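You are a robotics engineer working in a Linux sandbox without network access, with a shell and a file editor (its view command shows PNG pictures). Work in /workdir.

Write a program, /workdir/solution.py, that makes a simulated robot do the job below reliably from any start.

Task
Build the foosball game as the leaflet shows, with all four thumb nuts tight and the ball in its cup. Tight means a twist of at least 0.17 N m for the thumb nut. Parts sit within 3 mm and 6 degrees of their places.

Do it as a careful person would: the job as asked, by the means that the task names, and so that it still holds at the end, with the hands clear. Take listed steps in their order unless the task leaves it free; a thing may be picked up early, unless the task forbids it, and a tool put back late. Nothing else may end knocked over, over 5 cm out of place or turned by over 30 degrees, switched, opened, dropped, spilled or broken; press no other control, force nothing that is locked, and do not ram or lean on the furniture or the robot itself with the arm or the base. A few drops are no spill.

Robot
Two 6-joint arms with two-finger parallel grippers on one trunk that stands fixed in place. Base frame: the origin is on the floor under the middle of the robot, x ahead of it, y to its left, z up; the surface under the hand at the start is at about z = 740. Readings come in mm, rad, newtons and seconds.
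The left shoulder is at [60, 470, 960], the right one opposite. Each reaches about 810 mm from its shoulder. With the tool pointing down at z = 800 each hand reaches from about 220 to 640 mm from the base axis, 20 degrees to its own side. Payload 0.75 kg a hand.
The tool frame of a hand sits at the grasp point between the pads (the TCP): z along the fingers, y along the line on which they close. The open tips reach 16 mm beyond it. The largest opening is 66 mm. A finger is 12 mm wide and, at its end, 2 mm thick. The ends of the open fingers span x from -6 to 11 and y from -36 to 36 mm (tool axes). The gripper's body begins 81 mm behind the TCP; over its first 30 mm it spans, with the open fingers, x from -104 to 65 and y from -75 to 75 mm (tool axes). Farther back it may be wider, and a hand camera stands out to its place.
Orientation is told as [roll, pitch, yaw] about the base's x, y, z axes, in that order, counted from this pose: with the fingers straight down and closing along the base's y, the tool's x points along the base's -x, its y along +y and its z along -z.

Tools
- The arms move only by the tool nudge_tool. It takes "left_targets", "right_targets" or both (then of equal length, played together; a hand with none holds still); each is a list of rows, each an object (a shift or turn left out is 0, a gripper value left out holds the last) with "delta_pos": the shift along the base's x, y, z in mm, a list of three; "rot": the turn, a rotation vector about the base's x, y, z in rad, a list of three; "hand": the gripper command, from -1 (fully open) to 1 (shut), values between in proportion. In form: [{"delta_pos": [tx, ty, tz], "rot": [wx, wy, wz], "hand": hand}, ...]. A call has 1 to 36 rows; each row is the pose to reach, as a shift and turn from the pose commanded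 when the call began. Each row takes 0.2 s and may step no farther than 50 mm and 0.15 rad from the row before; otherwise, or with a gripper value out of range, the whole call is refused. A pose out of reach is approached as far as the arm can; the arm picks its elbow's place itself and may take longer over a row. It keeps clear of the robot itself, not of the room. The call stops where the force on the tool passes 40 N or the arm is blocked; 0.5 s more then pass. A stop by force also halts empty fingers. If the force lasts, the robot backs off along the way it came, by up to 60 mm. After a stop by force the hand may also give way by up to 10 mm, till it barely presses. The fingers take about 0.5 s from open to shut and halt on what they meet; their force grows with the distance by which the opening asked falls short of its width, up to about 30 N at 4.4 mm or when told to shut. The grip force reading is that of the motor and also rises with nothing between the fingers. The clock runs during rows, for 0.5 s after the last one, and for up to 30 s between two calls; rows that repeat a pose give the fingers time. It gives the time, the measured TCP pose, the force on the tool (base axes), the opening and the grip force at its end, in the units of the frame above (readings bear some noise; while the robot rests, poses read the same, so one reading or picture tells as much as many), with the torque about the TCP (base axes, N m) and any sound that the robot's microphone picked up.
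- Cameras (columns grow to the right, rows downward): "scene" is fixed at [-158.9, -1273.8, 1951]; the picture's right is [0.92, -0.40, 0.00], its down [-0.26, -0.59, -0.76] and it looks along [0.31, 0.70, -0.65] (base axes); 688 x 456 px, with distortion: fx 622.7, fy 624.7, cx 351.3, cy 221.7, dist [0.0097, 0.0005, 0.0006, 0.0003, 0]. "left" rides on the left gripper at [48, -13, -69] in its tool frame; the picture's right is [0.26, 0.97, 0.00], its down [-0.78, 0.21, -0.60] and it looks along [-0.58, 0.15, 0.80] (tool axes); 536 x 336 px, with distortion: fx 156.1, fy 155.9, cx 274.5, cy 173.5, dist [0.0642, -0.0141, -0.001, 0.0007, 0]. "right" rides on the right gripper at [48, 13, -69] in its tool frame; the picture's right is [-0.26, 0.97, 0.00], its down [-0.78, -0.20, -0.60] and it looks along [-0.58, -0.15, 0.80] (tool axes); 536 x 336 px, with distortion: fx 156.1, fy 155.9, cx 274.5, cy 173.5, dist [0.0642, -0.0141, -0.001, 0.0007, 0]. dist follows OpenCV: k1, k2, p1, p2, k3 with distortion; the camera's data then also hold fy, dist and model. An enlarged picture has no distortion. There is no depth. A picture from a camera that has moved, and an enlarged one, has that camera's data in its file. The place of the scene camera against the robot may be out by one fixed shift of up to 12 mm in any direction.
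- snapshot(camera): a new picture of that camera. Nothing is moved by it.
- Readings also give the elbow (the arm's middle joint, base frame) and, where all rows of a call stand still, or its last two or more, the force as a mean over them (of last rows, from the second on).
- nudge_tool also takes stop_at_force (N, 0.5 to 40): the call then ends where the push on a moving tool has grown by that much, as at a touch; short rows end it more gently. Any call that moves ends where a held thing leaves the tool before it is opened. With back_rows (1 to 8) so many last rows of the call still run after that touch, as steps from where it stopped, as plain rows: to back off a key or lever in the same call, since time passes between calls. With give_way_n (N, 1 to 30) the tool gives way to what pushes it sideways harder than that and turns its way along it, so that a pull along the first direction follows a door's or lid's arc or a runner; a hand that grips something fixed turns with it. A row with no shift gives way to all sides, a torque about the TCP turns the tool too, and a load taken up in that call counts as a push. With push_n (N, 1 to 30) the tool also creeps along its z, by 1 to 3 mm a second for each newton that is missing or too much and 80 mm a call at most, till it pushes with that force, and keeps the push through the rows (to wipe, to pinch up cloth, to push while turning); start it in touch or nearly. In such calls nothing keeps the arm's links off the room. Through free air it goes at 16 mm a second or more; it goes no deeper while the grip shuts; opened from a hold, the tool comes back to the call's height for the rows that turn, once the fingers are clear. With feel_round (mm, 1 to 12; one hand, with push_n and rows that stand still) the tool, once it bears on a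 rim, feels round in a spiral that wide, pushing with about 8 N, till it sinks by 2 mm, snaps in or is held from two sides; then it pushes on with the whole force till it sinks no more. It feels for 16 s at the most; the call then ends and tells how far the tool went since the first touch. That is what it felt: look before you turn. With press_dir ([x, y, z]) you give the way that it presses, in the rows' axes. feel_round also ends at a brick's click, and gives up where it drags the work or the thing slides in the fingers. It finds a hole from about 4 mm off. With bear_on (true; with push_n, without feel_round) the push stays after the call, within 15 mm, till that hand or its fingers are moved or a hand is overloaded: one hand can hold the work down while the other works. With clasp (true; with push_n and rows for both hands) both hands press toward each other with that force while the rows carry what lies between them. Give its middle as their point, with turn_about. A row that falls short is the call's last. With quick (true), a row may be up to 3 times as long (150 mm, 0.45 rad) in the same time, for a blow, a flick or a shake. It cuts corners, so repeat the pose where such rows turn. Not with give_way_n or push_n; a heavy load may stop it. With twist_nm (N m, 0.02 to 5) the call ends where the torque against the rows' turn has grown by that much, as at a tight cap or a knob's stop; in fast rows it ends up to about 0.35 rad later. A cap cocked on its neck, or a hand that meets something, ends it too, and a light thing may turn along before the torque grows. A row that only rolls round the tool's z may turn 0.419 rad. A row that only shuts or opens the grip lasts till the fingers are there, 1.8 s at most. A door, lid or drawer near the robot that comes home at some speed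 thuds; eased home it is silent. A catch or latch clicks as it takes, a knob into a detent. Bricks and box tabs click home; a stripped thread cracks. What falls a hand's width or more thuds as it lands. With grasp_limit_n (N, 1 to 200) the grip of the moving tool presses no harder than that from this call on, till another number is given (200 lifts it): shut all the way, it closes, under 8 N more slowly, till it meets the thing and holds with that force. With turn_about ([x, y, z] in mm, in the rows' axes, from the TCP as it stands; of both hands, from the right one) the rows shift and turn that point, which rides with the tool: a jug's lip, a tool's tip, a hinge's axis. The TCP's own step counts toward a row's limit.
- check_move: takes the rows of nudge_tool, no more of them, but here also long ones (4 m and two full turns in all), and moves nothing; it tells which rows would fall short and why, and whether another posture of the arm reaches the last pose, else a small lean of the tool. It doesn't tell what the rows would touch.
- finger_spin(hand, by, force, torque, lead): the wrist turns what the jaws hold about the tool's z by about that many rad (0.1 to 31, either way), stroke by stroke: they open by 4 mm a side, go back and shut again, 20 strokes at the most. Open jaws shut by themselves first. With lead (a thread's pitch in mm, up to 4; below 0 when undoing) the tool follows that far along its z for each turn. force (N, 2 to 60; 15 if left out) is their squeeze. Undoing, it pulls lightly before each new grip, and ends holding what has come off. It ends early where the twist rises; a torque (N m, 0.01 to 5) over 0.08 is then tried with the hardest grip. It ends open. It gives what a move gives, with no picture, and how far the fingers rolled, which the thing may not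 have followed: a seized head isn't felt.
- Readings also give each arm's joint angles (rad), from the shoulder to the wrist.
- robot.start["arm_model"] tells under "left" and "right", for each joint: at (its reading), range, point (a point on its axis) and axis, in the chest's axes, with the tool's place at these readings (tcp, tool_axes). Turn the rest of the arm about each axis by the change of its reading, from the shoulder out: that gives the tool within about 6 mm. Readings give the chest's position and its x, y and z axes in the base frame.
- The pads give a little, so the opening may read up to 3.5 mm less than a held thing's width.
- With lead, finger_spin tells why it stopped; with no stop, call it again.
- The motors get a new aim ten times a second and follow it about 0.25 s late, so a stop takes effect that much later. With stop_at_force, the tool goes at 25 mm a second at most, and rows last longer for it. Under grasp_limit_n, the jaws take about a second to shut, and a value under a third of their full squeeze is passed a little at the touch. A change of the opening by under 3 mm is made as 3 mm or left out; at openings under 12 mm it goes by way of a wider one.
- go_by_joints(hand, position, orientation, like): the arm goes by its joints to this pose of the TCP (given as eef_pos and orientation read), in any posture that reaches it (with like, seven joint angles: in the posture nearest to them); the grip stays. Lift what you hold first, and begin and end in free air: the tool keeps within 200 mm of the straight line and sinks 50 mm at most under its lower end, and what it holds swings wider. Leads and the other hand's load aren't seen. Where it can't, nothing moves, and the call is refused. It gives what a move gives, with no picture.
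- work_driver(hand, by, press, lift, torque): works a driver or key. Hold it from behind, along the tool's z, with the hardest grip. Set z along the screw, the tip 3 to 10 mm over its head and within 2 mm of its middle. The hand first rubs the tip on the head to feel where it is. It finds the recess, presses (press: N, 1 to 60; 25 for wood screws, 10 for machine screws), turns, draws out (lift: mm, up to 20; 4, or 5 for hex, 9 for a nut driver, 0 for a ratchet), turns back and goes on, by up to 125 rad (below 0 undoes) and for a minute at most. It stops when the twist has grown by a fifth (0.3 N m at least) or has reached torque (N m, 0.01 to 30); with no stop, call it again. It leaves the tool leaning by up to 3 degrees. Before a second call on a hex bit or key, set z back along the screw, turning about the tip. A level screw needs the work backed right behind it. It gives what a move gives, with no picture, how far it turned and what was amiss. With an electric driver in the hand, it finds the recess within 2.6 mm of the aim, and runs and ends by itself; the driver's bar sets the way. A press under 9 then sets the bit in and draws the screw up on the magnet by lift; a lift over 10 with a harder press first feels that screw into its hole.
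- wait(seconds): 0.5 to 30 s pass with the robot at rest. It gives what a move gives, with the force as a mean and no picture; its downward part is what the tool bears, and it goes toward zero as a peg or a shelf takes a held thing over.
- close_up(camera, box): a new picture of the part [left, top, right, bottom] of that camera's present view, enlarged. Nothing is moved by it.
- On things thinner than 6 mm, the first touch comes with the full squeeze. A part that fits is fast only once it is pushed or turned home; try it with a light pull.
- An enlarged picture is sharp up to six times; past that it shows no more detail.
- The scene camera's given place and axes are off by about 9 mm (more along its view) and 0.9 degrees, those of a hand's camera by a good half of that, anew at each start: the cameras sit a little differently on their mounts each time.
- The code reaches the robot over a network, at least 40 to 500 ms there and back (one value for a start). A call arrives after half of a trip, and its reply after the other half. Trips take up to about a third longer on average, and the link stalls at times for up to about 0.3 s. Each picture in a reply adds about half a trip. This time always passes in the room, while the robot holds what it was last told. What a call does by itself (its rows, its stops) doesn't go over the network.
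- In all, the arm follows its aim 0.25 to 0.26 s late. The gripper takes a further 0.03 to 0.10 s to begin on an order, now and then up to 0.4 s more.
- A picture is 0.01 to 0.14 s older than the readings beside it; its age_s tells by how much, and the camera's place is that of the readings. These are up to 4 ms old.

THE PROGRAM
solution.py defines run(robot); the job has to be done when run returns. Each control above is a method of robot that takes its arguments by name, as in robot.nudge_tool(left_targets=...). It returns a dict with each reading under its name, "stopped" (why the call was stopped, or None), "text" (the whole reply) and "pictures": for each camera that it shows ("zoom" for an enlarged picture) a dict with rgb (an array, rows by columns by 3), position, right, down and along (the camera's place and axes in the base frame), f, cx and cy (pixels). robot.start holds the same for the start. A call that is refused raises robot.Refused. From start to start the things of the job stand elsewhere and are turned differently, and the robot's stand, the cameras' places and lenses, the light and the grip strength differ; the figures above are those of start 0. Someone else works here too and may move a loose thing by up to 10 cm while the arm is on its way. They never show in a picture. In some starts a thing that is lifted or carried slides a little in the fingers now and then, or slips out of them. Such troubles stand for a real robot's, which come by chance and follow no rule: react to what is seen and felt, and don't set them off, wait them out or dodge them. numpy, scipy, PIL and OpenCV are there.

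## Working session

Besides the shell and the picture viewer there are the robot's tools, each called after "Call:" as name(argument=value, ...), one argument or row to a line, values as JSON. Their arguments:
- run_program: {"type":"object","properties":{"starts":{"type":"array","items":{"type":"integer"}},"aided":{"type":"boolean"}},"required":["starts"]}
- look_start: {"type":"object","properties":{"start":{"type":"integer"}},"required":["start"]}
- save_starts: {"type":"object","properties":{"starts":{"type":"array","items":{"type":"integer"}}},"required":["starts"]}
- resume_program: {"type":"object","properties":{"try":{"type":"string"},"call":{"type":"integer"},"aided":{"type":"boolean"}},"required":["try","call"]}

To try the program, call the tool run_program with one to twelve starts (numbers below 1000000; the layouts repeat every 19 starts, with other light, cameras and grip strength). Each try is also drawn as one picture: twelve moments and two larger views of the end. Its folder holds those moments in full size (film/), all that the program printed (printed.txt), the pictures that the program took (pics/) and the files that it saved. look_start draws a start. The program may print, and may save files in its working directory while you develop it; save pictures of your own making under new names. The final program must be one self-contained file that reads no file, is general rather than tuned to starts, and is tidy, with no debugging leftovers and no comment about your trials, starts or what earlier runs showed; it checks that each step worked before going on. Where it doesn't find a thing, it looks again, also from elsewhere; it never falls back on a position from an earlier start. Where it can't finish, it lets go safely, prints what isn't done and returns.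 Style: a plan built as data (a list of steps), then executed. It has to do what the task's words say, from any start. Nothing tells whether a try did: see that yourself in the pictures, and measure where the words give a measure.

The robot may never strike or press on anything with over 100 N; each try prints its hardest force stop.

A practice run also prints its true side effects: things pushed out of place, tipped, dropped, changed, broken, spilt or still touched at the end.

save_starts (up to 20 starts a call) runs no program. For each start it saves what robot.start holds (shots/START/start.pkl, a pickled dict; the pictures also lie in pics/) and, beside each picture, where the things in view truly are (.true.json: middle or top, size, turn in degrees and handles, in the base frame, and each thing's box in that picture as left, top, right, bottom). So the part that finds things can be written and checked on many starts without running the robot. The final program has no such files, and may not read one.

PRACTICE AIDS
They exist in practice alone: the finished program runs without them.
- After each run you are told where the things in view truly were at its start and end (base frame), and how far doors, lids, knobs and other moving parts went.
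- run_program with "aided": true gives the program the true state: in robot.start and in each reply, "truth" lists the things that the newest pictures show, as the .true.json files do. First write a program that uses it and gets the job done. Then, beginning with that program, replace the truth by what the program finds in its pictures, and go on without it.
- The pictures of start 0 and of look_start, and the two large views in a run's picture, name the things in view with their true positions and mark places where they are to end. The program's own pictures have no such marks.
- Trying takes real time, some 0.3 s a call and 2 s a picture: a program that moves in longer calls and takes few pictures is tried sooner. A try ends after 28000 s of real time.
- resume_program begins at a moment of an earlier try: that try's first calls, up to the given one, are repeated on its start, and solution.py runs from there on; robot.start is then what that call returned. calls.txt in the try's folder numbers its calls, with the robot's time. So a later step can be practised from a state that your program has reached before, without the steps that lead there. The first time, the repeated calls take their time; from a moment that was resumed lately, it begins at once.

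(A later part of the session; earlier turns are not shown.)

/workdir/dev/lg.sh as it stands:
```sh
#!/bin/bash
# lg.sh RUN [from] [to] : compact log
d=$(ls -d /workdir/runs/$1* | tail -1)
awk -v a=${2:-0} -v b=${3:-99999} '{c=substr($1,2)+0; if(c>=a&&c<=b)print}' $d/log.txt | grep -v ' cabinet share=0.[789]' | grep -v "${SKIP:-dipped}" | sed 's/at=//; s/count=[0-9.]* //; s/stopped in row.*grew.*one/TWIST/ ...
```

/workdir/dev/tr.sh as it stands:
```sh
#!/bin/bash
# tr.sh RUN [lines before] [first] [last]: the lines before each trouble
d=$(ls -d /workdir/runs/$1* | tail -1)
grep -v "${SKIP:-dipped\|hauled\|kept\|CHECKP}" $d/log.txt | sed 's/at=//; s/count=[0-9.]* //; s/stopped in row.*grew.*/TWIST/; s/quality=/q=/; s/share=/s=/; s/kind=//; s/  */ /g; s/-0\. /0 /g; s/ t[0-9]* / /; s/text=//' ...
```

```bash
cd /workdir && cat src/l_station.py src/m_scout.py
```

```text
# ---------------------------------------------------------------- where the cabinet should stand
#
# The arms don't reach every seat where the cabinet first stands, so a hand draws it by a stud or pin.
# A station is the cabinet's centre, as a complex number, and its yaw.

TOW_STEP, TOW_REACH, TOW_RADIUS = 15.0, 655.0, 150.0
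NUT_GRIP = 20.0


def flat(points):
    return points[..., 0] + 1j * points[..., 1]


def station_of(place):
    return np.array([flat(place[:3, 3])]), np.array([yaw_of(place)])


def towed(centres, yaws, pins, shifts):
    """The stations after pins are drawn by small shifts: the cabinet trails behind them on its feet."""
    levers = pins * np.exp(1j * yaws)
    turned = yaws + (levers.conjugate() * shifts).imag / (TOW_RADIUS ** 2 + np.abs(levers) ** 2)
    return centres + levers + shifts - pins * np.exp(1j * turned), turned


@functools.lru_cache(maxsize=None)
def ways_into(step):
    """The grasps, tool poses in the cabinet's frame and costs with which a step's thing can be seated."""
    frame = flat_pose(500, 0, TABLE)
    there = [(s.kind.shape, frame @ s.seat) for s in PLAN if s.stage <= step.stage and s is not step]
    grasps = grasps_of(step.kind)
    relief = Relief([(CABINET, frame)] + there)
    grasp, tools, costs = Ends(None, grasps, *seatings(step.kind, frame @ step.release), relief, steepest=STEEP).all
    good = np.isfinite(costs)
    return grasp[good], inverse(frame) @ tools[good], (costs + grasps.costs[grasp])[good]


class Need:
    """What one piece of work costs at each station.

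    It is done at a point; its options are (arm, wrists, costs), all in the cabinet's frame.
    `margin` is the reach to spare that it wants.
    """

    def __init__(self, point, options, margin=4.0):
        self.point, self.options, self.margin = flat(point), [], margin
        for arm, wrists, costs in options:
            order = np.argsort(costs)
            kept = order[np.unique(np.rint(wrists[order, :2] / 22), axis=0, return_index=True)[1]]
            kept = kept[costs[kept] < costs.min(initial=np.inf) + 7]
            self.options.append((arm.link, wrists[kept], costs[kept]))

    @classmethod
    def to_seat(cls, step, arms, table, relay_cost, margin):
        grasp, tools, costs = ways_into(step)
        kind, options = step.kind, []
        relay = np.full(len(grasps_of(kind).tools), relay_cost + (7 if kind.shape.slender else 2))
        scenes = [(*takings(thing), table.relief(thing)) for thing in table.loose if thing.kind is kind]
        for arm in arms:
            picks = np.min([relay] + [Ends(arm, grasps_of(kind), *scene).cost for scene in scenes], axis=0)
            options.append((arm, arm.link.wrist(tools) + EZ * 27, costs + picks[grasp]))
        return cls(step.seat[:3, 3], options, margin)

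    @classmethod
    def to_take(cls, thing, arms, table):
        """For a thing that is in the cabinet."""
        _, tools, costs = Ends(None, grasps_of(thing.kind), *takings(thing), table.relief(thing)).all
        local, good = inverse(table.cabinet.pose), np.isfinite(costs)
        return cls(apply(local, thing.middle), [(arm, arm.link.wrist(local @ tools[good]) + EZ * 27, 0.5 * costs[good]) for arm in arms])

    @classmethod
    def to_tighten(cls, step, arms):
        point = step.seat[:3, 3]
        return cls(point, [(arm, point[None] + EZ * (NUT_GRIP + arm.link.hand), np.zeros(1)) for arm in arms])

    def cost(self, centres, yaws):
        best = np.full(len(centres), np.inf)
        for link, wrists, costs in self.options:
            across = np.abs(centres[:, None] + np.exp(1j * yaws)[:, None] * flat(wrists) - flat(link.shoulder))
            spare = link.longest - np.hypot(across, TABLE + wrists[:, 2] - link.shoulder[2])
            prices = np.interp(spare, (-400, -3, 0.3 * self.margin, self.margin, self.margin + 15), (100, 25, 7, 1.2, 0))
            best = np.minimum(best, (costs + prices).min(1, initial=100))
        return best + np.interp((centres + np.exp(1j * yaws) * self.point).real - STAND_FRONT, (0, 58, 68), (40, 14, 0))


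class Hazards:
    """What it costs that the cabinet, with its rods, comes near other things or near the table's edge."""

    SIDE = np.r_[np.linspace(-147, 147, 25) + 85j, 147 + 1j * np.linspace(-85, 85, 14), 174 + 1j * np.linspace(-33, 33, 6),
                 160 + 33j, 160 - 33j]
    FOOT = np.array([147 + 85j, 122 + 85j, 147 + 60j, 122 + 60j])
    OUTLINES = ((5, np.r_[FOOT, -FOOT, FOOT.conj(), -FOOT.conj()]), (13, np.r_[SIDE, -SIDE]), (50, np.array([-10, 10]) - 112j),
                (63, flat(grid((-105, 35), (-160, -140, -120))) * np.array([[1], [-1]])))

    def __init__(self, table):
        heights = table.relief(*table.assembly, *table.loose).layer(0)
        parts = Relief([thing.body for thing in table.loose if thing not in table.inside()]).layer(16)
        heights[parts > Relief([]).layer(16)] = np.inf
        self.edge, self.maps = table.edge, []
        for level, _ in self.OUTLINES:
            clear = (heights < TABLE + level).astype(np.uint8)
            outside, inside = (CELL * cv2.distanceTransform(mask, cv2.DIST_L2, 5) for mask in (clear, 1 - clear))
            self.maps.append(5 * np.exp(-outside / 4) + inside)

    def cost(self, centres, yaws):
        turns, worst = np.exp(1j * yaws)[:, None], []
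        for (_, outline), prices in zip(self.OUTLINES, self.maps):
            cells = (centres[:, None] + turns * outline.ravel() - flat(MAP_ORIGIN)) / CELL + (0.5 + 0.5j)
            worst.append(prices[cells.real.astype(int).clip(0, MAP_SIZE[0] - 1), cells.imag.astype(int).clip(0, MAP_SIZE[1] - 1)].max(1))
        feet = centres[:, None] + turns * flat(block((-134.5, -72.5), (134.5, 72.5)))
        inset = (feet.real - self.edge[0] - self.edge[1] * feet.imag).min(1)
        return np.max(worst, axis=0) + np.interp(inset, (-100, 0, 8, 20), (200, 5, 0.6, 0))


def plan_tow(table, arms, firm, later, made, held, former):
    """The best series of pulls, each as (pin, heading, number of steps); it is empty if the cabinet best stays.

    The firm needs have to be met; for the later ones it could be moved again. The more pulls have been `made`,
    the more another has to gain. `held` is a pin in the hand. The rest of the `former` series stays in the race.
    """
    def burden(centres, yaws):
        return (sum(2 * need.cost(centres, yaws) for need in firm + [hazards])
                + sum(np.interp(need.cost(centres, yaws), (0, 7, 25, 100), (0, 7, 8, 16)) for need in later))

    hazards, tops = Hazards(table), apply(table.cabinet.pose, PINS)
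    moves = grid(np.nonzero(table.relief().under(tops) < tops[:, 2] + 1)[0], np.arange(0, 360, 30)).astype(int)
    centres, yaws = station_of(table.cabinet.pose)
    spent, series, seen = np.array([0.4 + 0.15 * made if made else 3.0]), np.zeros((1, 0, 3), int), {}
    best = burden(centres, yaws)[0] - 0.3, []
    for depth in range(10 if len(moves) else 0):
        pins, headings = np.tile(moves, (len(centres), 1)).T
        centres, yaws, spent, series = (np.repeat(v, len(moves), 0) for v in (centres, yaws, spent, series))
        spent, shifts = spent + (1.0 if depth else 1.0 * (pins != held)), TOW_STEP * np.exp(1j * headings * DEG)
        begin, reached = centres + flat(PINS[pins]) * np.exp(1j * yaws), []
        for count in range(1, 7):
            centres, yaws = towed(centres, yaws, flat(PINS[pins]), shifts)
            stretch = np.min([np.maximum(np.abs(begin - flat(arm.link.shoulder)),
                                         np.abs(begin + count * shifts - flat(arm.link.shoulder))) for arm in arms], axis=0)
            spent = spent + 0.1 + hazards.cost(centres, yaws) + np.where(stretch > TOW_REACH, 1e3, 0)
            reached.append((centres, yaws, spent, np.hstack([series, np.c_[pins, headings, 0 * pins + count][:, None]])))
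        centres, yaws, spent, series = map(np.concatenate, zip(*reached))
        cells = np.rint(np.c_[centres.real / 9, centres.imag / 9, yaws / (4 * DEG)]) @ (1, 1e3, 1e6)
        order = np.argsort(spent)
        order = order[spent[order] < min(best[0], 1e3)]
        loyal = np.nonzero((series == former[:depth + 1]).all((1, 2)))[0].tolist() if depth < len(former) else []
        kept = np.array(loyal + [k for k in order[np.unique(cells[order], return_index=True)[1]] if spent[k] < seen.get(cells[k], 1e3)], int)
        if not len(kept):
            break
        seen.update(zip(cells[kept], spent[kept]))
        totals = spent[kept] + burden(centres[kept], yaws[kept])
        if totals.min() < best[0]:
            best = totals.min(), series[kept[totals.argmin()]].tolist()
        totals[:len(loyal)] = 0
        kept = kept[np.argsort(totals)[:120]]
        centres, yaws, spent, series = centres[kept], yaws[kept], spent[kept], series[kept]
    record("series", None, total=best[0], series=best[1])
    return best[1]


# ---------------------------------------------------------------- getting about and looking

PARKING = np.array([250.0, 520.0, 1020.0])
OVERVIEWS = ((500, 0), (500, 200), (500, -200), (620, 0), (380, 0))
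TILES = (((-20, 0), (-20, 180), (-20, 330), (-20, 480)),
         ((-170, 130), (130, 130), (130, 360), (-170, 360), (-20, 630)))
ALL_LEVELS = (0, 14, 28, 55, 85)


def patch_at(point, half_x, half_y):
    return np.asarray(point, float) + block((-half_x, -half_y, 0), (half_x, half_y, 0))


def near_edge(views, table):
    """The table's edge toward the robot: the innermost long straight edge before all that stands on it."""
    feet = np.vstack([thing.corners() for thing in [table.cabinet] + table.fixtures])
    ys = table.cabinet.pose[1, 3] + np.arange(-440, 441, 20)
    lines = grid(np.arange(STAND_FRONT - 30, 480, 3), np.arange(-0.14, 0.141, 0.014))
    lines = lines[(feet[:, 0] - lines[:, :1] - lines[:, 1:] * feet[:, 1]).min(1) > 14]
    if not len(lines):
        return feet[:, 0].min(), 0.0
    points = np.stack(np.broadcast_arrays(lines[:, :1] + lines[:, 1:] * ys, ys, TABLE), -1)
    steps, counts = 0.0, 6.0
    for view in views:
        before, after = (view.project(points + EX * side)[0] for side in (-6, 6))
        seen = view.shows(before) & view.shows(after)
        steps = steps + (np.tanh((view.sample(after) - view.sample(before)) / 0.3) * seen[..., None]).sum(1)
        counts = counts + seen.sum(1)
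    scores = np.linalg.norm(steps, axis=1) / counts
    middles = lines @ (1, ys.mean())
    inner = middles[scores >= max(0.6 * scores.max(), min(0.25, scores.max()))].max()
    best = np.argmax(scores * (np.abs(middles - inner) < 14))
    record("edge", None, line=lines[best], score=scores[best], top=scores.max())
    return tuple(lines[best]) if scores[best] > 0.2 else (feet[:, 0].min(), 0.0)


def mesh_of(view, place, side):
    """How much fine pattern a view shows on the wide face of a goal at x = 16 * side."""
    face = grid([15.0 * side], np.arange(-18, 18, 0.4), np.arange(12, 34, 0.4))
    shown = view.sample(view.project(apply(place, face))[0].reshape(90, -1, 2))[..., 2]
    return float(np.median(np.abs(cv2.GaussianBlur(shown, (0, 0), 1.0) - cv2.GaussianBlur(shown, (0, 0), 4.0))))


class Scout:
    """Moves the arms through free air, and keeps the list of what is on the table true by looking."""

    def __init__(self, robot):
        self.arms = [Arm(robot, side) for side in ("left", "right")]
        self.table, self.parked = Table(flat_pose(*OVERVIEWS[0], TABLE)), set()

    def park(self, arm):
        if arm not in self.parked:
            arm.follow(route(arm, pose(PARKING * (1, arm.sign, 1), DOWN), self.table.relief()))
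            self.parked.add(arm)

    def go(self, arm, goal, load=None, opening=None):
        """Brings a hand to a pose over all that stands about, once the other hand is out of the way."""
        self.park(self.arms[1 - self.arms.index(arm)])
        self.parked.discard(arm)
        bulk = () if load is None else [apply(load.hold, load.thing.kind.bulk)]
        arm.follow(route(arm, goal, self.table.relief(load and load.thing), *bulk), opening)

    def face(self, points, distance, arms=None, directions=None, without=()):
        """Turns a camera on these points, from above unless directions are given; tells whose it is, or None."""
        target, relief, offers = points.mean(0), self.table.relief(), []
        for arm in arms or self.arms:
            outward = unit((target - arm.link.shoulder) * (1, 1, 0))
            slants = [outward * math.sin(angle * DEG) - EZ * math.cos(angle * DEG) for angle in range(0, 60, 11)]
            cost, tool = viewpoint(arm, points, distance, slants if directions is None else directions, relief,
                                   self.table.bodies(*without) if without else ())
            offers.append((cost + 0.17 * (arm in self.parked), arm, tool))
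        _, arm, tool = min(offers, key=lambda offer: offer[0])
        if tool is None:
            return None
        self.go(arm, tool, opening=OPEN)
        return arm

    # The cabinet.

    def spot_cabinet(self):
        """Finds the cabinet without knowing where it is."""
        for x, y in [self.table.cabinet.pose[:2, 3], *OVERVIEWS]:
            area = patch_at((x, y, TABLE + 30), 220, 220)
            arm = self.face(area, 400)
            if arm:
                view = arm.look(area)
                quality, place = find(built(tuple(self.table.seated)), [Colours(view)], [], (area.mean(0), 400), (0,))
                record("spot", view, [(CABINET, place)] * (place is not None), quality=quality)
                if quality > 0.42:
                    return self.table.move_cabinet(levelled(place, TABLE))
        raise Trouble("the cabinet is not to be seen")

    def sight_cabinet(self, arm, views, shift=3.0):
        """The cabinet's pose as this hand sees it; it may have moved by about `shift`."""
        table = self.table
        doubt = arm.doubt(table.cabinet.pose[:3, 3]) + spread((0, 0, shift / 2.5), (shift, shift, 0))
        found = fit(views, CABINET, table.cabinet.pose, doubt, table.bodies(table.cabinet))
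        record("cabinet", views, [(CABINET, found.pose)], share=found.share, count=found.count)
        if found.share < 0.42 or found.count < 30:
            raise Trouble("the cabinet is not where it was")
        table.move_cabinet(levelled(found.pose, TABLE))
        return found.pose

    def locate_cabinet(self):
        """Looks at the cabinet from above, and for it if it has been moved."""
        for shift in (8.0, 15.0):
            arm = self.face(self.table.cabinet.corners(), 290)
            try:
                if arm:
                    return self.sight_cabinet(arm, [arm.look(self.table.cabinet.corners(15))], shift)
            except Trouble:
                pass
            self.spot_cabinet()
        raise Trouble("the cabinet is not to be seen")

    def calibrate(self):
        for _ in range(3):
            self.spot_cabinet()
            calibration = Calibration(self.arms, self.table.cabinet.pose)
            for arm in sorted(self.arms, key=lambda a: a in self.parked):
                self.go(arm, calibration.stance(arm, *STANCES[0]))
                if not calibration.measure(arm):
                    break
            else:
                return self.table.move_cabinet(calibration.cabinet)
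        raise Trouble("the cameras could not be calibrated")

    # The loose things.

    def survey(self, kinds):
        """Finds a loose thing of each of these kinds, and all that stands about."""
        table, views, wide, missing = self.table, [], [], list(kinds)
        centre, found = table.cabinet.pose[:3, 3] + EZ * 5, []
        for tiles in TILES:
            for arm in sorted(self.arms, key=lambda a: a in self.parked):
                for x, y in tiles:
                    area = patch_at(centre + (x, arm.sign * y, 0), 260, 140)
                    if self.face(area, 430, [arm]):
                        views.append(arm.look(area))
                        record("tile", views[-1])
                        if y < 200:
                            wide.append(arm.look())
            if not table.fixtures:
                quality, place = find(LEAFLET, [Colours(view) for view in wide], [table.cabinet.body], (centre + EX * 300, 330))
                record("found", None, kind=LEAFLET.name, quality=quality, pose=place)
                table.fixtures = [Thing(LEAFLET, place)] if quality > 0.35 else []
            colours = [Colours(view, table.masks()) for view in views]
            for c, thing in itertools.product(colours, table.assembly + found):
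                c.claim(*thing.body)
            for thing in find_all(missing, colours, table.bodies(*table.loose) + [t.body for t in found], (centre, 700)):
                found.append(thing)
                missing.remove(thing.kind)
            table.loose = list(found)
            if not missing:
                break
        if not any(thing.kind in (RACK, TRAY) for thing in table.fixtures):
            self.find_boards(colours)
            table.edge = near_edge(wide, table)

    def find_boards(self, colours):
        """Finds the rack under the rods and the tray under the other parts."""
        table = self.table
        for kind in (RACK, TRAY):
            on_it = [t.middle for t in table.loose if (t.kind in RODS.values()) == (kind is RACK)]
            quality, place = find(kind, colours, table.bodies(), (np.median(on_it or [table.cabinet.middle], axis=0), 160))
            record("found", None, kind=kind.name, quality=quality, pose=place)
            table.fixtures += [Thing(kind, place)] if quality > 0.25 else []

    def refit(self, views, thing, doubt):
        """Fits a thing anew; tells whether the views show it well enough for that."""
        found = fit(views, thing.kind.shape, thing.pose, doubt + thing.kind.sway(thing.pose), self.table.bodies(thing))
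        record(thing.kind.name, views, [(thing.kind.shape, found.pose)], share=found.share, count=found.count)
        if found.share < 0.47 or found.count < 12:
            return False
        thing.pose = found.pose
        return True

    def recognise(self, views, thing, radius, sure):
        """Fits a loose thing anew and, unless that is `sure`, looks for it within a radius; tells whether it shows."""
        table, kind, known, eye = self.table, thing.kind, self.table.bodies(thing), views[0].eye
        colours = [Colours(view, table.masks()) for view in views]
        for c, other in itertools.product(colours, table.assembly + table.loose):
            if other is not thing and other.kind.key == kind.key:
                c.claim(*other.body)
        quality, place = judge(kind, colours, thing.pose, loose_doubt(kind, thing.pose, 6, 5, eye), known)
        quality *= in_sight(colours, kind, place) > 0.7
        record("kept", views, [(kind.shape, place)], kind=kind, quality=quality)
        if quality < sure:
            quality, place = max((quality + 0.03, place), find(kind, colours, known, (thing.middle, radius), ALL_LEVELS),
                                 key=lambda offer: offer[0])
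            record("refound", views, [(kind.shape, place)], kind=kind, quality=quality)
        if quality > 0.57:
            thing.pose = place
            thing.pose = shifted(place, (eye - thing.middle) * table.sunken(thing) / (eye[2] - thing.middle[2]))
        return quality > 0.57

    def inspect(self, thing):
        """Takes two near looks at a loose thing and its neighbours, and looks for it if it has been moved."""
        table, kind = self.table, thing.kind
        for margin in (35, 150):
            area = thing.corners(margin) * (1, 1, 0) + EZ * thing.middle[2]
            arm = self.face(area, np.clip(110 + 0.7 * kind.shape.reach + 1.3 * margin, 170, 360), without=[thing])
            if not arm:
                continue
            views = [arm.look(area)]
            self.go(arm, beside(arm, arm.tool, 45, table.relief()))
            views.append(arm.look(area))
            if self.recognise(views, thing, kind.shape.reach + margin, 0.8):
                for other in table.loose:
                    if other is not thing and all(view.shows(view.project(other.corners())[0], 0).all() for view in views):
                        self.recognise(views, other, other.kind.shape.reach + 10, 0.68)
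                return self.orient_goal(thing) if kind is GOAL else None
        table.loose.remove(thing)
        raise Trouble(f"the {kind.name} is not where it was")

    def orient_goal(self, goal):
        """From above a goal looks the same both ways round: its wide faces tell which one has the net."""
        meshes = {}
        for side in SIDES:
            face = apply(goal.pose, grid([16.0 * side], (-22, 22), (14, 46)))
            directions = [turn(EZ * aside * DEG) @ goal.pose[:3, :3] @ (-side * math.sin(angle * DEG), 0, -math.cos(angle * DEG))
                          for angle in (42, 32, 55) for aside in (0, -25, 25)]
            arm = self.face(face, 170, directions=directions, without=[goal])
            if arm:
                view = arm.look(goal.corners(12))
                self.refit([view], goal, loose_doubt(GOAL, goal.pose, 2, 2.5, view.eye))
                meshes[side] = mesh_of(view, goal.pose, side)
                record("mesh", view, [goal.body], side=side, mesh=meshes[side])
        if meshes.get(-1, 0.01) > meshes.get(1, 0.01):
            goal.pose = goal.pose @ spins(2)[1]
```

```bash
cd /workdir && cat src/n_hands.py
```

```text
# ---------------------------------------------------------------- taking, seating and screwing

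HOVER = 45.0
STROKE, TIGHT = 2.8, 0.29


class Load:
    """A thing in a hand; `hold` is its pose in the tool's frame."""

    def __init__(self, arm, thing, width):
        self.arm, self.thing, self.width = arm, thing, width
        self.hold, self.opening = inverse(arm.tool) @ thing.pose, OPEN

    @property
    def held(self):
        return -4.5 < self.arm.opening - self.width < 2.5 and self.arm.opening > 1.5

    def ends(self, poses, costs, relief):
        """The best of these poses for the thing as it sits in the fingers."""
        return Ends(self.arm, Grasps([inverse(self.hold)], [self.width], [0]), poses, costs, relief, steepest=55 * DEG)


class Belief:
    """How far a held thing may truly be from where it seems to be: shifts along its x and y, and a turn."""

    def __init__(self):
        self.errors = np.random.default_rng(0).standard_t(4, (2500, 3)) * (0.5, 0.5, 0.25 * DEG)
        self.weights = np.ones(len(self.errors))

    def chances(self, offsets, points):
        gaps = misses(offsets[:, None] + self.errors, points)
        return np.prod([0.5 - 0.5 * np.tanh((gap - point[4]) / 0.4) for gap, point in zip(gaps, points)], axis=0)

    def best(self, points):
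        offsets = np.vstack([np.zeros(3), -self.errors[:300]])
        return offsets[np.argmax(self.chances(offsets, points) @ self.weights - 2 * np.abs(offsets) @ (1, 1, 100))]

    def rule_out(self, offset, points):
        self.weights *= 1 - 0.85 * self.chances(offset[None], points)[0]
        self.weights /= self.weights.mean()


def round_about(point, size):
    """The corners of a flat box round a point."""
    return point + block((-size, -size, -0.3 * size), (size, size, 0.3 * size))


def offset_of(place):
    return np.r_[place[:2, 3], math.atan2(place[1, 0], place[0, 0])]


def misses(offsets, points):
    """By how much the points of a gate are off, in the directions that count, at these offsets."""
    x, y, yaw = np.moveaxis(offsets, -1, 0)
    return [np.hypot(along * (x - yaw * py), across * (y + yaw * px)) for px, py, along, across, _ in points]


def height_of(place, points):
    """How high the highest point of a gate is."""
    return apply(place, [(x, y, 0) for x, y, *_ in points])[:, 2].max()


class Hands(Scout):
    """The things that the hands can do."""

    def __init__(self, robot):
        super().__init__(robot)
        self.load = None

    def close_looks(self, arm, ahead, sizes):
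        """A near view of what lies `ahead` of the fingers, and a wider one."""
        return [arm.look(round_about(apply(arm.tool, EZ * ahead), size)) for size in sizes]

    def close_in(self, arm, tool, opening, slack):
        """Slides the open fingers to a pose along their length and shuts them."""
        way = tool[:3, 2]
        arm.grip(opening)
        arm.glide(shifted(tool, -way * 22), 12)
        for _ in range(3):
            arm.dip(shifted(tool, -way * 15), way)
            miss = apply(inverse(tool), apply(arm.tool, PAD)) - PAD + EZ * 15
            record("close in", None, miss=miss)
            if abs(miss[1]) < slack and abs(miss[0]) < 1.5:
                break
        arm.sink(15 - miss[2], way, 4)
        arm.grip(0)

    def let_go(self, arm, opening):
        arm.relax()
        arm.grip(opening)
        self.load = None
        arm.glide(arm.within_reach(arm.tool @ pose(-EZ * 32)), 8)

    # Taking.

    def hover(self, leg):
        """Looks at a thing from two places just before the grasp; tells whether it lies as the leg was planned for."""
        arm, thing, tool, relief = leg.arm, leg.thing, leg.tool, self.table.relief()
        before = roomiest(arm, [tool @ pose(-EZ * (HOVER + more)) for more in (0, 15, 30, 45)], relief)
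        self.go(arm, beside(arm, before, 32, relief), opening=OPEN)
        views = [arm.look(round_about(apply(tool, EZ * 10), 50))]
        self.go(arm, before)
        views += [arm.look(round_about(apply(tool, EZ * 10), size)) for size in (45, 160)[:1 + (thing.kind.shape.reach > 40)]]
        if not self.refit(views, thing, arm.doubt(thing.pose[:3, 3]) + loose_doubt(thing.kind, thing.pose, 5, 2.5, views[1].eye)):
            raise Trouble(f"the {thing.kind.name} is not as it was")
        return turns_from(thing.pose, leg.start) < 8 * DEG and norm((thing.pose - leg.start)[:3, 3]) < 7

    def take(self, leg):
        arm, thing = leg.arm, leg.thing
        self.close_in(arm, leg.tool, leg.openings[0], (leg.openings[0] - leg.width) / 6)
        thing.pose = thing.pose @ leg.taking
        self.load = Load(arm, thing, leg.width)
        record("shut", None, opening=arm.opening, miss=difference(arm.tool, thing.pose @ leg.grasp))
        if not self.load.held:
            raise Trouble(f"the fingers did not get the {thing.kind.name}")
        arm.glide(arm.within_reach(shifted(arm.tool, EZ * 28)), 6)
        self.sight_load(self.close_looks(arm, 12, (35, 160)), 3.0)

    def sight_load(self, views, slide):
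        """Sees how the thing sits in the fingers; it may have slid by about `slide`."""
        load = self.load
        thing, tool = load.thing, load.arm.tool
        thing.pose = tool @ load.hold
        for size in (slide, 7.0):
            doubt = spread(np.array([0.7, 2, 0.5]) * size, np.array([1, 0.4, 1]) * size, tool, apply(tool, PAD) - thing.pose[:3, 3])
            if load.held and self.refit(views, thing, doubt):
                load.hold = inverse(tool) @ thing.pose
                return
        raise Trouble(f"the {thing.kind.name} does not sit in the fingers as it should")

    # Putting down.

    def set_down(self, place, opening):
        """Puts the held thing down in a free spot."""
        load = self.load
        arm, local = load.arm, inverse(self.table.cabinet.pose) @ place
        self.go(arm, arm.within_reach(shifted(place, EZ * 22) @ inverse(load.hold)), load)
        if place[2, 3] > TABLE + WALL_TOP:
            place = self.sight_both(1.5) @ local
        else:
            self.sight_load(self.close_looks(arm, 12, (35, 160)), 1.5)
        arm.glide(shifted(place @ inverse(load.hold), EZ * 13), 8)
        arm.dip(shifted(place @ inverse(load.hold), EZ * 5))
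        arm.sink((arm.tool @ load.hold)[2, 3] - place[2, 3] + 2.0)
        load.thing.pose = load.thing.kind.settled(place)[1]
        self.let_go(arm, opening)

    def sight_both(self, slide=0.8):
        """The cabinet's pose and the held thing's, both from the same pictures."""
        arm = self.load.arm
        views = self.close_looks(arm, 16, (38, 160))
        self.sight_load(views, slide)
        return self.sight_cabinet(arm, views)

    def insert(self, step, end):
        """Brings the held thing over its seat, turned about like `end`, down through its gates, and lets it go."""
        load, table = self.load, self.table
        arm, kind = load.arm, load.thing.kind
        top = max([level for level, _ in kind.gates] + [3.0])
        for rise, freedom in ((20, math.pi), (10, 35 * DEG)):
            poses, costs = seatings(kind, table.cabinet.pose @ step.release)
            turns = turns_from(poses, end)
            ends = load.ends(poses, np.where(turns <= freedom, costs + turns, np.inf), table.relief(load.thing))
            if not ends.possible[0]:
                raise Trouble(f"the {kind.name} can't be seated as it is held")
            end, target = ends.pose[0], inverse(table.cabinet.pose) @ ends.pose[0]
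            over = shifted(end, EZ * (top + rise)) @ inverse(load.hold)
            self.go(arm, arm.within_reach(over), load) if rise == 20 else arm.glide(over, 6)
            cabinet = self.sight_both(2.0)
        seat, roll, belief = levelled(target), inverse(levelled(target)) @ target, Belief()
        if step.screwed:
            seat = shifted(seat, self.sight_error(cabinet, shifted(target, -EZ * step.above)))
            arm.glide(shifted(cabinet @ seat, EZ * (top + 10)) @ inverse(load.hold), 8)
            cabinet = self.sight_both()
        for level, points in kind.gates or [(0.0, [(0, 0, 1, 1, 1.5)])]:
            cabinet = self.pass_gate(cabinet, seat, roll, level, points, belief)
        self.lower(cabinet @ seat, -2.0 if kind.gates else 0.0)
        self.let_go(arm, ends.opening[0])

    def sight_error(self, cabinet, seat):
        """How far off the held nut appears, along the line of sight: it is set on the rail beside its seat to tell."""
        load = self.load
        arm = load.arm
        tool = max((cabinet @ shifted(seat, EX * 30 * side) @ inverse(load.hold) for side in SIDES), key=arm.room)
        arm.glide(shifted(tool, EZ * 19), 8)
        arm.dip(shifted(tool, EZ * 3))
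        arm.sink(arm.tool[2, 3] - tool[2, 3] + 5)
        local = inverse(self.sight_both()) @ arm.tool
        sight = local[:3, :3] @ (arm.mount[:3, 3] - apply(load.hold, NUT.shape.high * EZ))
        height = (local @ load.hold)[2, 3] - seat[2, 3]
        record("sounded", None, height=height)
        arm.glide(shifted(tool, EZ * 19), 8)
        return sight / sight[2] * np.clip(height, -2.5, 2.5)

    def lower(self, seat, height):
        """Sinks the held thing toward a height over its seat, as long as it follows."""
        arm = self.load.arm
        while True:
            left = (inverse(seat) @ arm.tool @ self.load.hold)[2, 3] - height
            if left < 0.3:
                return
            before = arm.tool[2, 3]
            arm.sink(min(left, 12), step=3)
            if left <= 12 or before - arm.tool[2, 3] < 6:
                return

    def pass_gate(self, cabinet, seat, roll, level, points, belief):
        """Tries the likeliest aims in turn until the held thing sinks below a gate's level."""
        load = self.load
        arm = load.arm

        def now():
            return inverse(cabinet @ seat) @ arm.tool @ load.hold

        self.lower(cabinet @ seat, level + 10)
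        for _ in range(20):
            aim = belief.best(points)
            for _ in range(5):
                arm.dip(cabinet @ seat @ flat_pose(*aim[:2], level + 2.5, aim[2]) @ roll @ inverse(load.hold))
                tried = offset_of(now())
                record("dip", None, aim=aim, tried=tried, height=now()[2, 3] - level)
                chance, best = belief.chances(np.array([tried, aim]), points) @ belief.weights
                if chance > 0.55 * best:
                    break
            if max(misses(tried - aim, points)) > 3.5:
                break
            if not level:
                return cabinet
            arm.sink(now()[2, 3] - level + 4.5)
            record("peck", None, height=now()[2, 3] - level, offset=offset_of(now()))
            cabinet = self.sight_both()
            record("seen", None, height=height_of(now(), points) - level, offset=offset_of(now()))
            if height_of(now(), points) < level - 1.6 and max(misses(offset_of(now()), points)) < 5:
                return cabinet
            belief.rule_out(tried, points)
        raise Trouble(f"the {load.thing.kind.name} would not go in")

    def is_seated(self, step, thing, arm=None):
        """Looks from two sides whether a thing sits where it should; first from where `arm` let it go."""
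        table, kind = self.table, thing.kind
        seat = table.cabinet.pose @ (step.release if step.screwed else step.seat)
        thing.pose = min(seat @ kind.twins, key=lambda twin: turns_from(twin, thing.pose))
        local = inverse(table.cabinet.pose) @ thing.pose
        ends = np.outer((-1, 1), EX * min(kind.shape.high[0], 80))
        slants = [thing.pose[:3, :3] @ (x, y, -1) for y in (-0.8, 0.8, -0.5, 0.5) for x in (0, -0.4, 0.4)]
        sightings = []
        for _ in range(2):
            if arm and not sightings:
                arm.grip(OPEN)
                views = self.close_looks(arm, 45, (45, 160))
            else:
                arm = self.face(apply(thing.pose, ends + kind.shape.high * EZ), 190, directions=slants, without=[thing])
                if not arm:
                    break
                views = [arm.look(thing.corners(25)), arm.look(table.cabinet.corners())]
            sightings.append((views, self.sight_cabinet(arm, views)))
            slants.sort(key=lambda slant: unit(slant) @ unit(thing.middle - views[0].eye))
        for views, cabinet in sightings:
            for view in views:
                view.pose = table.cabinet.pose @ inverse(cabinet) @ view.pose
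        thing.pose = wanted = table.cabinet.pose @ local
        shows = self.refit([view for views, _ in sightings for view in views], thing, spread(2, 2.5) + kind.sway(wanted))
        miss = (apply(thing.pose, ends) - apply(wanted, ends)) @ wanted[:3, :3]
        miss[:, 2] -= np.clip(miss[:, 2], -step.above * step.screwed, 0)
        record("seated", None, miss=miss.round(1).tolist())
        if not shows or (np.abs(miss) > kind.play).any():
            return False
        table.loose.remove(thing)
        table.seated[step] = thing
        return True

    # Screwing.

    def grip_nut(self, arm, step, nut):
        """Centres the open fingers round a nut on its stud and shuts them; tells its height over its seat."""
        views = self.close_looks(arm, arm.tool[2, 3] - nut.pose[2, 3] - 8, (30, 120))
        cabinet = self.sight_cabinet(arm, views)
        nut.pose = cabinet @ shifted(step.seat, EZ * (nut.pose[2, 3] - TABLE - RAIL_TOP))
        shows = self.refit(views, nut, spread(0.5, (0.7, 0.7, 1.2)))
        x, y, height = apply(inverse(cabinet @ step.seat), nut.pose[:3, 3])
        if not shows or math.hypot(x, y) > 2.5:
            self.table.loose.append(self.table.seated.pop(step))
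            raise Trouble("the nut is not on its stud")
        tool = pose(nut.pose[:3, 3] + EZ * NUT_GRIP, swing(arm.tool[:3, 2], -EZ) @ arm.tool[:3, :3])
        nut.pose = self.table.cabinet.pose @ shifted(step.seat, EZ * height)
        if arm.tool[2, 3] > tool[2, 3] + 10:
            arm.glide(shifted(tool, EZ * 8), 8, opening=38)
        for _ in range(3):
            if norm(arm.tool[:2, 3] - tool[:2, 3]) < 0.8 and abs(arm.tool[2, 3] - tool[2, 3]) < 1.2:
                break
            arm.dip(tool)
        arm.grip(0)
        record("nut", None, height=height, miss=difference(arm.tool, tool), opening=arm.opening)
        if not 18 < arm.opening < 26:
            raise Trouble("the fingers did not get the nut")
        return height

    def tighten(self, step):
        """Turns a nut down stroke by stroke, and then slowly until it takes the twist that counts as tight."""
        nut, bound = self.table.seated[step], False
        over = pose(nut.pose[:3, 3] + EZ * (NUT_GRIP + 24), DOWN)
        arm = max(self.arms, key=lambda a: min(a.link.longest - norm(a.link.wrist(over) - a.link.shoulder), 25) - 5 * (a in self.parked))
        over = over @ flat_pose(0, 0, 0, wrap(-STROKE - arm.reading_for(over)[5]))
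        self.go(arm, arm.within_reach(over), opening=OPEN)
        for _ in range(18):
            height = self.grip_nut(arm, step, nut)
            careful = bound or height < 1.7
            tight = careful and self.wring(arm)
            if not careful:
                bound = bool(arm.roll(STROKE - arm.read[5], 0.4, 0.9, twist_nm=0.14)["stopped"])
                record("stroke", None, stopped=bound, angle=arm.read[5], moment=arm.reply[f"{arm.side}_moment"])
            arm.relax()
            arm.grip(38)
            if tight or bound:
                arm.glide(arm.within_reach(pose(nut.pose[:3, 3] + EZ * (NUT_GRIP + 24), arm.tool[:3, :3])), 8)
            else:
                arm.sink(-5, step=5)
            if tight and height < 2.2:
                nut.pose = self.table.cabinet.pose @ step.seat
                return
            arm.roll(-STROKE - arm.read[5], 0.4)
        raise Trouble("the nut does not get tight")

    def wring(self, arm):
        """Turns a gripped nut step by step, in smaller ones while it binds; tells whether it got tight."""
        twists = [0.0, 0.0]
        while arm.read[5] < STROKE - 0.15 and len(twists) < 60:
            angle = min(0.1 if max(twists[-6:]) > 0.15 else 0.35, STROKE - arm.read[5])
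            twists.append(arm.roll(angle, 0.4)[f"{arm.side}_moment"][2])
            record("wring", None, twist=twists[-1], opening=arm.opening)
            if sorted(twists)[-2] > TIGHT or twists[-1] > 1.6 * TIGHT:
                return True
        return False

    # Centring.

    def sight_creep(self, step, arm, views):
        """How far a seated rod has slid from the middle."""
        table, rod = self.table, self.table.seated[step]
        cabinet = self.sight_cabinet(arm, views)
        for view in views:
            view.pose = table.cabinet.pose @ inverse(cabinet) @ view.pose
        rod.pose = seat = table.cabinet.pose @ step.seat
        if not self.refit(views, rod, spread(0.2, (5.5, 0.4, 0.4), seat)):
            raise Trouble(f"the {step.title} does not show in its slots")
        record("creep", None, creep=apply(inverse(seat), rod.pose[:3, 3]))
        return apply(inverse(seat), rod.pose[:3, 3])[0]

    def centre(self, step):
        """Slides a rod back to the middle if it has crept along its slots."""
        table, rod = self.table, self.table.seated[step]
        for _ in range(4):
            arm = self.face(rod.corners(), 240)
            if not arm:
                break
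            creep = self.sight_creep(step, arm, [arm.look(rod.corners(20)), arm.look(table.cabinet.corners())])
            if abs(creep) < 1.4:
                return
            picks = {arm: Ends(arm, grasps_of(rod.kind), rod.pose[None], 0.0, table.relief(rod), margin=8.0) for arm in self.arms}
            leg = min((Leg(arm, rod, pick, pick, True) for arm, pick in picks.items()), key=lambda leg: leg.cost)
            if not np.isfinite(leg.cost):
                break
            self.hover(leg)
            self.close_in(leg.arm, leg.tool, leg.openings[0], 1.0)
            for _ in range(6):
                creep = self.sight_creep(step, leg.arm, self.close_looks(leg.arm, 16, (45, 160)))
                if abs(creep) < 0.7:
                    break
                leg.arm.sink(-creep, rod.pose[:3, 0], 3)
            self.let_go(leg.arm, leg.openings[0])
        raise Trouble(f"the {step.title} can't be brought to the middle")

    # Towing.

    def grip_pin(self, pin, shift):
        """Takes hold of a stud or pin so that the hand can draw it by this shift."""
        table, choices = self.table, []
        top = table.cabinet.pose @ pose(PINS[pin])
        for arm in self.arms:
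            _, tools, costs = Ends(arm, grasps_of(PIN), top @ PIN.twins, 0.0, table.relief()).all
            room = arm.room(pose(shift) @ tools)
            costs = costs + np.maximum(0, 1.5 - room / 12) + 0.3 * (arm in self.parked) + 0.4 * carried(tools, PAD[None])[:, 0, 2]
            choices += [(cost, arm, tool) for cost, tool in zip(costs, tools)]
        cost, arm, tool = min(choices, key=lambda choice: choice[0], default=(np.inf, None, None))
        if not np.isfinite(cost):
            raise Trouble("no hand can take hold of the cabinet")
        local = inverse(table.cabinet.pose) @ tool
        self.go(arm, arm.within_reach(tool @ pose(-EZ * HOVER)), opening=30)
        cabinet = self.sight_cabinet(arm, self.close_looks(arm, HOVER + 16, (45, 160)), 5)
        self.close_in(arm, cabinet @ local, 17, 2.0)
        if arm.opening > 8:
            arm.grip(17)
            arm.dip(shifted(arm.tool, EZ * 2.5))
            arm.grip(0)
        record("pin", None, opening=arm.opening)
        if not 2.5 < arm.opening < 8:
            raise Trouble("the fingers did not get the pin")
        return arm

    def station(self, firm, later):
        """Draws the cabinet, pull by pull, to where the firm needs are met, and the later ones as far as can be."""
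        table, arm, held, series = self.table, None, None, []
        for made in range(45):
            series = plan_tow(table, self.arms, firm, later, made, held, series)
            if not series:
                break
            pin, heading, steps = series.pop(0)
            series = [[pin, heading, steps - 2]] * (steps > 2) + series
            way = turn(EZ * heading * DEG) @ EX * TOW_STEP
            shift = way * min(steps, 2)
            if pin != held or arm.room(shifted(arm.tool, shift)) < 0:
                if arm:
                    self.let_go(arm, 17)
                arm, held = self.grip_pin(pin, way * steps), pin
                level = arm.tool
            before = arm.tool[:3, 3]
            arm.haul(arm.within_reach(pose(np.r_[before[:2], level[2, 3]] + shift, level[:3, :3])))
            gone = arm.tool[:3, 3] - before
            centre, yaw = towed(*station_of(table.cabinet.pose), flat(PINS[pin]), flat(gone))
            table.move_cabinet(flat_pose(centre[0].real, centre[0].imag, TABLE, yaw[0]))
            record("pull", None, pin=pin, shift=shift, gone=gone, opening=arm.opening, to=table.cabinet.pose)
            if arm.opening > 2.5:
                self.sight_cabinet(arm, self.close_looks(arm, 30, (200,)), 6)
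            else:
                self.let_go(arm, 17)
                self.locate_cabinet()
                arm = held = None
        if arm:
            self.let_go(arm, 17)
```

```bash
cd /workdir && cat src/o_builder.py; SKIP='dipped\|hauled\|kept' W=170 dev/lg.sh 041_start1 | tail -40
```

```text
# ---------------------------------------------------------------- working through the plan

ATTEMPTS = 7


class Builder(Hands):
    """Carries out the steps of the plan, and starts a step afresh where something goes wrong."""

    def __init__(self, robot):
        super().__init__(robot)
        self.done, self.failed_grasps = [], []
        self.tries, self.relay_costs = dict.fromkeys(PLAN, 0), dict.fromkeys(PLAN, RELAY_COST)

    @property
    def waiting(self):
        return [step for step in PLAN if step not in self.done]

    def margin(self, step):
        """The reach to spare that a step is planned with; it grows with each setback."""
        return float(np.clip(5 + 5 * self.tries[step], 10, 25))

    def needs(self):
        """What each waiting step still asks of the cabinet's station."""
        return {step: [Need.to_seat(step, self.arms, self.table, self.relay_costs[step], self.margin(step))
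                       for _ in range(step not in self.table.seated)]
                + [Need.to_tighten(step, self.arms) for _ in range(step.screwed)] for step in self.waiting}

    def candidates(self, step):
        """The loose things that suit a step; one that lies in the cabinet has to go first."""
        return ([thing for thing in self.table.inside() if thing.kind is step.kind]
                or [thing for thing in self.table.loose if thing.kind is step.kind])

    def make_room(self, step):
        """Once the score bars are on, no pin is left to draw the cabinet by: all that follows has to be in reach."""
        table, needs = self.table, self.needs()
        firm = needs.pop(step) + [Need.to_take(thing, self.arms, table) for thing in table.inside() if thing.kind is step.kind]
        later = sum(needs.values(), [])
        if step.kind in BARS.values() and len(needs) == 1:
            firm, later = firm + later, [Need.to_take(table.seated[rod], self.arms, table) for rod in SLIDING]
        self.station(firm, later)

    def next_step(self):
        """The step of the present stage that is easiest as the cabinet stands."""
        here, needs = station_of(self.table.cabinet.pose), self.needs()
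        return min((step for step in needs if step.stage == self.waiting[0].stage),
                   key=lambda step: sum(need.cost(*here)[0] for need in needs[step]))

    def plan(self, step, thing, relays=True):
        return plan_leg(self.arms, self.table, thing, step, self.margin(step), self.failed_grasps, relays)

    def choose(self, step):
        """The leg for the handiest loose thing that suits a step, once the hand hovers before it."""
        things = self.candidates(step)
        if len(things) > 1:
            things.sort(key=lambda thing: getattr(self.plan(step, thing, False), "cost", np.inf))
        for thing in things:
            self.inspect(thing)
            for again in (True, True, False):
                leg = self.plan(step, thing)
                if not leg or leg.cost > 3 * self.relay_costs[step] + 8 + 10 * (thing.pose[2, 2] < 0.8):
                    break
                record("leg", None, arm=leg.arm.side, cost=leg.cost, last=leg.last, start=leg.tool, end=leg.end @ leg.grasp)
                if self.hover(leg) or not again:
                    return leg
        self.relay_costs[step] += 5
        raise Trouble(f"no hand can bring a {step.kind.name} to its seat")

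    def fetch(self, step):
        """Brings a thing to the step's seat, by way of other places where no single grasp will do."""
        table = self.table
        self.tries[step] += 1
        missing = [s.kind for s in self.waiting if s not in table.seated]
        if sum(thing.kind is step.kind for thing in table.loose) < min(missing.count(step.kind), 1 + (self.tries[step] in (2, 3))):
            self.survey(missing)
        for thing in self.candidates(step):
            if norm((thing.pose - table.cabinet.pose @ step.seat)[:3, 3]) < 12 and self.is_seated(step, thing):
                return
        self.make_room(step)
        for _ in range(4):
            leg = self.choose(step)
            self.failed_grasps.append(leg.tool)
            self.take(leg)
            if leg.last:
                self.insert(step, leg.end)
                if not self.is_seated(step, leg.thing, leg.arm):
                    raise Trouble(f"the {step.kind.name} is not in its seat")
                return
            self.set_down(leg.end, leg.openings[1])
        raise Trouble(f"the {step.kind.name} does not get nearer to its seat")

    def carry_out(self, step):
        if step not in self.table.seated:
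            self.fetch(step)
        if step.screwed:
            self.make_room(step)
            self.tighten(step)
        self.done.append(step)
        self.failed_grasps.clear()

    def free_hands(self):
        """Puts down what a hand still holds, opens the hands and lifts them clear."""
        load = self.load
        if load and load.held:
            arm, kind = load.arm, load.thing.kind
            arm.glide(arm.within_reach(shifted(arm.tool, EZ * 28)), 6)
            relief, middle = self.table.relief(load.thing), load.thing.middle[:2]
            rest = kind.settled(arm.tool @ load.hold)[0]
            poses, costs = leanings(kind, rest, False)
            choices = [(load.ends(spot @ poses, costs + narrow, relief)) for spot, narrow in
                       spots(kind, rest, relief, self.table.cabinet.pose, lambda places: np.linalg.norm(places - middle, axis=1), 150)]
            best = min(choices, key=lambda ends: ends.cost[0], default=None)
            if best and best.possible[0]:
                self.set_down(best.pose[0], best.opening[0])
        elif load:
            load.thing.pose = load.arm.tool @ load.hold
        for arm in self.arms:
            if arm not in self.parked:
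                self.let_go(arm, min(arm.opening + 12, OPEN))

    def attempt(self, title, action, *arguments):
        """Tells whether the action worked within a few attempts."""
        for count in range(ATTEMPTS):
            try:
                if count:
                    self.free_hands()
                    self.locate_cabinet()
                action(*arguments)
                return True
            except Trouble as trouble:
                print(f"{title}: {trouble}")
                record("trouble", None, text=str(trouble))
        return False

    def prepare(self):
        self.calibrate()
        self.survey([step.kind for step in PLAN])

    def withdraw(self):
        self.free_hands()
        for arm in self.arms:
            self.park(arm)

    def build(self):
        going = self.attempt("looking round", self.prepare)
        while going and self.waiting:
            record("checkpoint", None, builder=self)
            step = self.next_step()
            going = self.attempt(step.title, self.carry_out, step)
        for step in SLIDING * going:
            record("checkpoint", None, builder=self)
            if not self.attempt(step.title, self.centre, step):
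                print(f"not done: centring the {step.title}")
        self.attempt("clearing the hands", self.withdraw)


def run(robot):
    builder = Builder(robot)
    builder.build()
    for step in builder.waiting:
        print(f"not done: {step.title}")
c1793 t2723 #465 blue keeper rod s=0.75 (431.3,295.2,813.6|-2 t10)
c1793 t2723 creep creep=[ 2.63 0.02 -0.1 ]
c1798 t2734 #466 blue keeper rod s=0.72 (431.1,293.8,815.0|-2 t10)
c1801 t2739 close in miss=[-1.26 -0.88 0.99]
c1805 t2741 #468 blue keeper rod s=0.78 (430.8,294.5,814.6|-2 t11)
c1805 t2741 creep creep=[ 2.65 -0.07 0.87]
c1808 t2743 #470 blue keeper rod s=0.82 (430.7,294.5,814.7|-2 t11)
c1808 t2743 creep creep=[ 2.67 -0.07 1.02]
c1811 t2745 #472 blue keeper rod s=0.80 (430.7,294.5,814.7|-2 t11)
c1811 t2745 creep creep=[ 2.64 -0.04 1. ]
c1814 t2747 #474 blue keeper rod s=0.78 (429.1,294.9,814.6|-2 t10)
c1814 t2747 creep creep=[0.94 0.29 0.87]
c1817 t2748 #476 blue keeper rod s=0.77 (426.9,294.9,814.6|-2 t10)
c1817 t2748 creep creep=[-1.37 0.34 0.86]
c1820 t2750 #478 blue keeper rod s=0.79 (426.7,294.9,814.6|-2 t10)
c1820 t2750 creep creep=[-1.49 0.35 0.86]
c1827 t2758 #480 blue keeper rod s=0.76 (427.7,295.4,813.8|-2 t10)
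c1827 t2758 creep creep=[-1.18 0.58 0.08]
c1828 t2758 TRUTH off=red forward rod [1, 1, 0] t7; red keeper rod [2, -1, 0] t9; blue keeper rod [-2, 0, 0] t9; blue forward rod [1, -3, 0] t9; ball in its cup [0, 0, 0]
c1828 t2758 CHECKPOINT done=15 cpu=279
c1831 t2761 #482 blue forward rod s=0.76 (427.3,154.7,813.8|-2 t10)
c1831 t2761 creep creep=[ 1.56 -0.65 0.08]
c1836 t2768 #483 blue forward rod s=0.73 (427.5,156.1,814.7|-2 t10)
c1839 t2774 close in miss=[1.36 2.42 1.74]
c1840 t2776 close in miss=[-0.35 -0.44 -1.66]
c1844 t2779 #485 blue forward rod s=0.73 (427.1,156.8,814.6|-2 t10)
c1844 t2779 creep creep=[0.95 0.28 0.88]
c1847 t2781 #487 blue forward rod s=0.73 (427.4,156.7,814.5|-2 t10)
c1847 t2781 creep creep=[1.04 0.12 0.85]
c1850 t2782 #489 blue forward rod s=0.72 (427.3,156.5,814.6|-2 t9)
c1850 t2782 creep creep=[1.01 0.09 0.87]
c1853 t2784 #491 blue forward rod s=0.72 (427.3,156.6,814.5|-2 t10)
c1853 t2784 creep creep=[1.03 0.11 0.8 ]
c1856 t2786 #493 blue forward rod s=0.73 (427.2,157.0,814.6|-2 t9)
c1856 t2786 creep creep=[0.87 0.2 0.87]
c1859 t2788 #495 blue forward rod s=0.72 (427.0,157.0,814.6|-2 t9)
c1859 t2788 creep creep=[0.74 0.22 0.92]
c1866 t2796 #497 blue forward rod s=0.75 (425.8,155.9,813.7|-2 t10)
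c1866 t2796 creep creep=[0.23 0.71 0.03]
c1871 t2804 TRUTH off=red forward rod [1, 1, 0] t7; red keeper rod [2, -1, 0] t9; blue keeper rod [-2, 0, 0] t9; blue forward rod [2, -2, 0] t9; ball in its cup [0, 0, 0]
```

```bash
cd /workdir && sed -i 's#d=$(ls -d /workdir/runs/$1\* | tail -1)#d=/workdir/runs/$1#' dev/lg.sh dev/tr.sh && cat dev/show.py | head -30; dev/tr.sh 041_start1 8 1 3
```

```text
"""show.py RUN ids [scale]: draws recorded fits"""
import sys,glob; sys.path.insert(0,'/workdir/dev')
from harness import *
globals().update({k:v for k,v in F.__dict__.items() if not k.startswith('__')})
exec(open('/workdir/dev/draw.py').read())
def folder(run): return sorted(glob.glob('/workdir/runs/'+run+'*'))[-1]
def get(run,i):
    d=folder(run); r=undump(f'{d}/rec/i/{i}.pkl'); vs=[]
    for x in r['views']:
        A=x['pose'][:3,:3]; v=View(dict(rgb=cv2.imread(f"{d}/rec/{x['file']}")[...,::-1].copy(),f=x['f'],cx=x['centre'][0],cy=x['centre'][1],right=A[:,0],down=A[:,1],along=A[:,2],position=x['pose'][:3,3]))
        v.fingers,v.tint=x['fingers'],x['tint']; vs.append(v)
    r['views']=vs; return r
if __name__=='__main__':
    ims=[];labels=[]
    for a in sys.argv[2].split(','):
        run=sys.argv[1]
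        if ':' in a: run,a=a.split(':')
        only=a.endswith('n'); plain=a.endswith('p'); a=a.rstrip('np')
        for i in range(int(a.split('-')[0]),int(a.split('-')[-1])+1):
            r=get(run,i)
            for v in r['views'][:1 if only else 9]:
                ims.append(draw(v,[] if plain else r['bodies'])); labels.append('%d %s '%(i,r['tag'])+' '.join(fmt(x) for x in r['info'].values()))
    sc=float(sys.argv[3]) if len(sys.argv)>3 else 0.75
    mont(ims,cols=max(1,min(len(ims),int(1650/536/sc))),scale=sc,labels=labels)
c566 #166 cabinet s=0.86 (363.5,46.1,739.4|-96 t0)
c570 #167 cabinet s=0.80 (363.5,45.5,739.7|-96 t0)
c570 #168 rail s=0.78 (285.1,54.1,822.1|84 t1)
c570 seated miss=[[0.8, 0.1, 0.3], [0.8, -0.3, -0.2]]
c571 TRUTH off=red forward rod [0, 3, 0] t2; blue keeper rod [1, -1, 0] t9
c571 series total=19.19 series=[]
c576 leg arm=right cost=1.92 last=True start=(515.0,-184.2,773.2|0 t22) end=(439.5,10.9,840.8|-96 t18)
c581 #170 rail s=0.46 (487.8,-181.0,756.3|-4 t3)
c581 trouble the rail is not as it was
--
c586 #171 cabinet s=0.82 (363.5,46.4,738.7|-96 t0)
c586 series total=20.18 series=[]
c590 #175 refound red score bar q=0.59 (490.6,-323.9,743.2|-90 t2)
c590 leg arm=right cost=1.99 last=True start=(515.3,-185.3,772.6|1 t23) end=(439.4,11.7,840.8|-96 t18)
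c595 #176 rail s=0.46 (487.4,-180.5,755.7|-4 t4)
c595 trouble the rail is not as it was
--
c600 #177 cabinet s=0.82 (363.5,46.0,738.8|-96 t0)
c600 series total=20.82 series=[]
c604 #181 refound blue score bar q=0.68 (535.8,-320.2,751.3|-90 t5)
c604 #183 refound red score bar q=0.65 (490.4,-334.1,742.4|90 t2)
c604 leg arm=right cost=2.34 last=True start=(515.6,-185.4,773.3|1 t23) end=(439.5,11.4,840.8|-96 t18)
c609 #184 rail s=0.47 (487.2,-180.4,755.6|-4 t5)
c609 trouble the rail is not as it was
--
```

```bash
cd /workdir && sed -i "s#^def folder(run): .*#def folder(run): return '/workdir/runs/'+run#" dev/show.py && python3 dev/show.py 041_start1 170,170p 1.0
```

```text
(no output)
```

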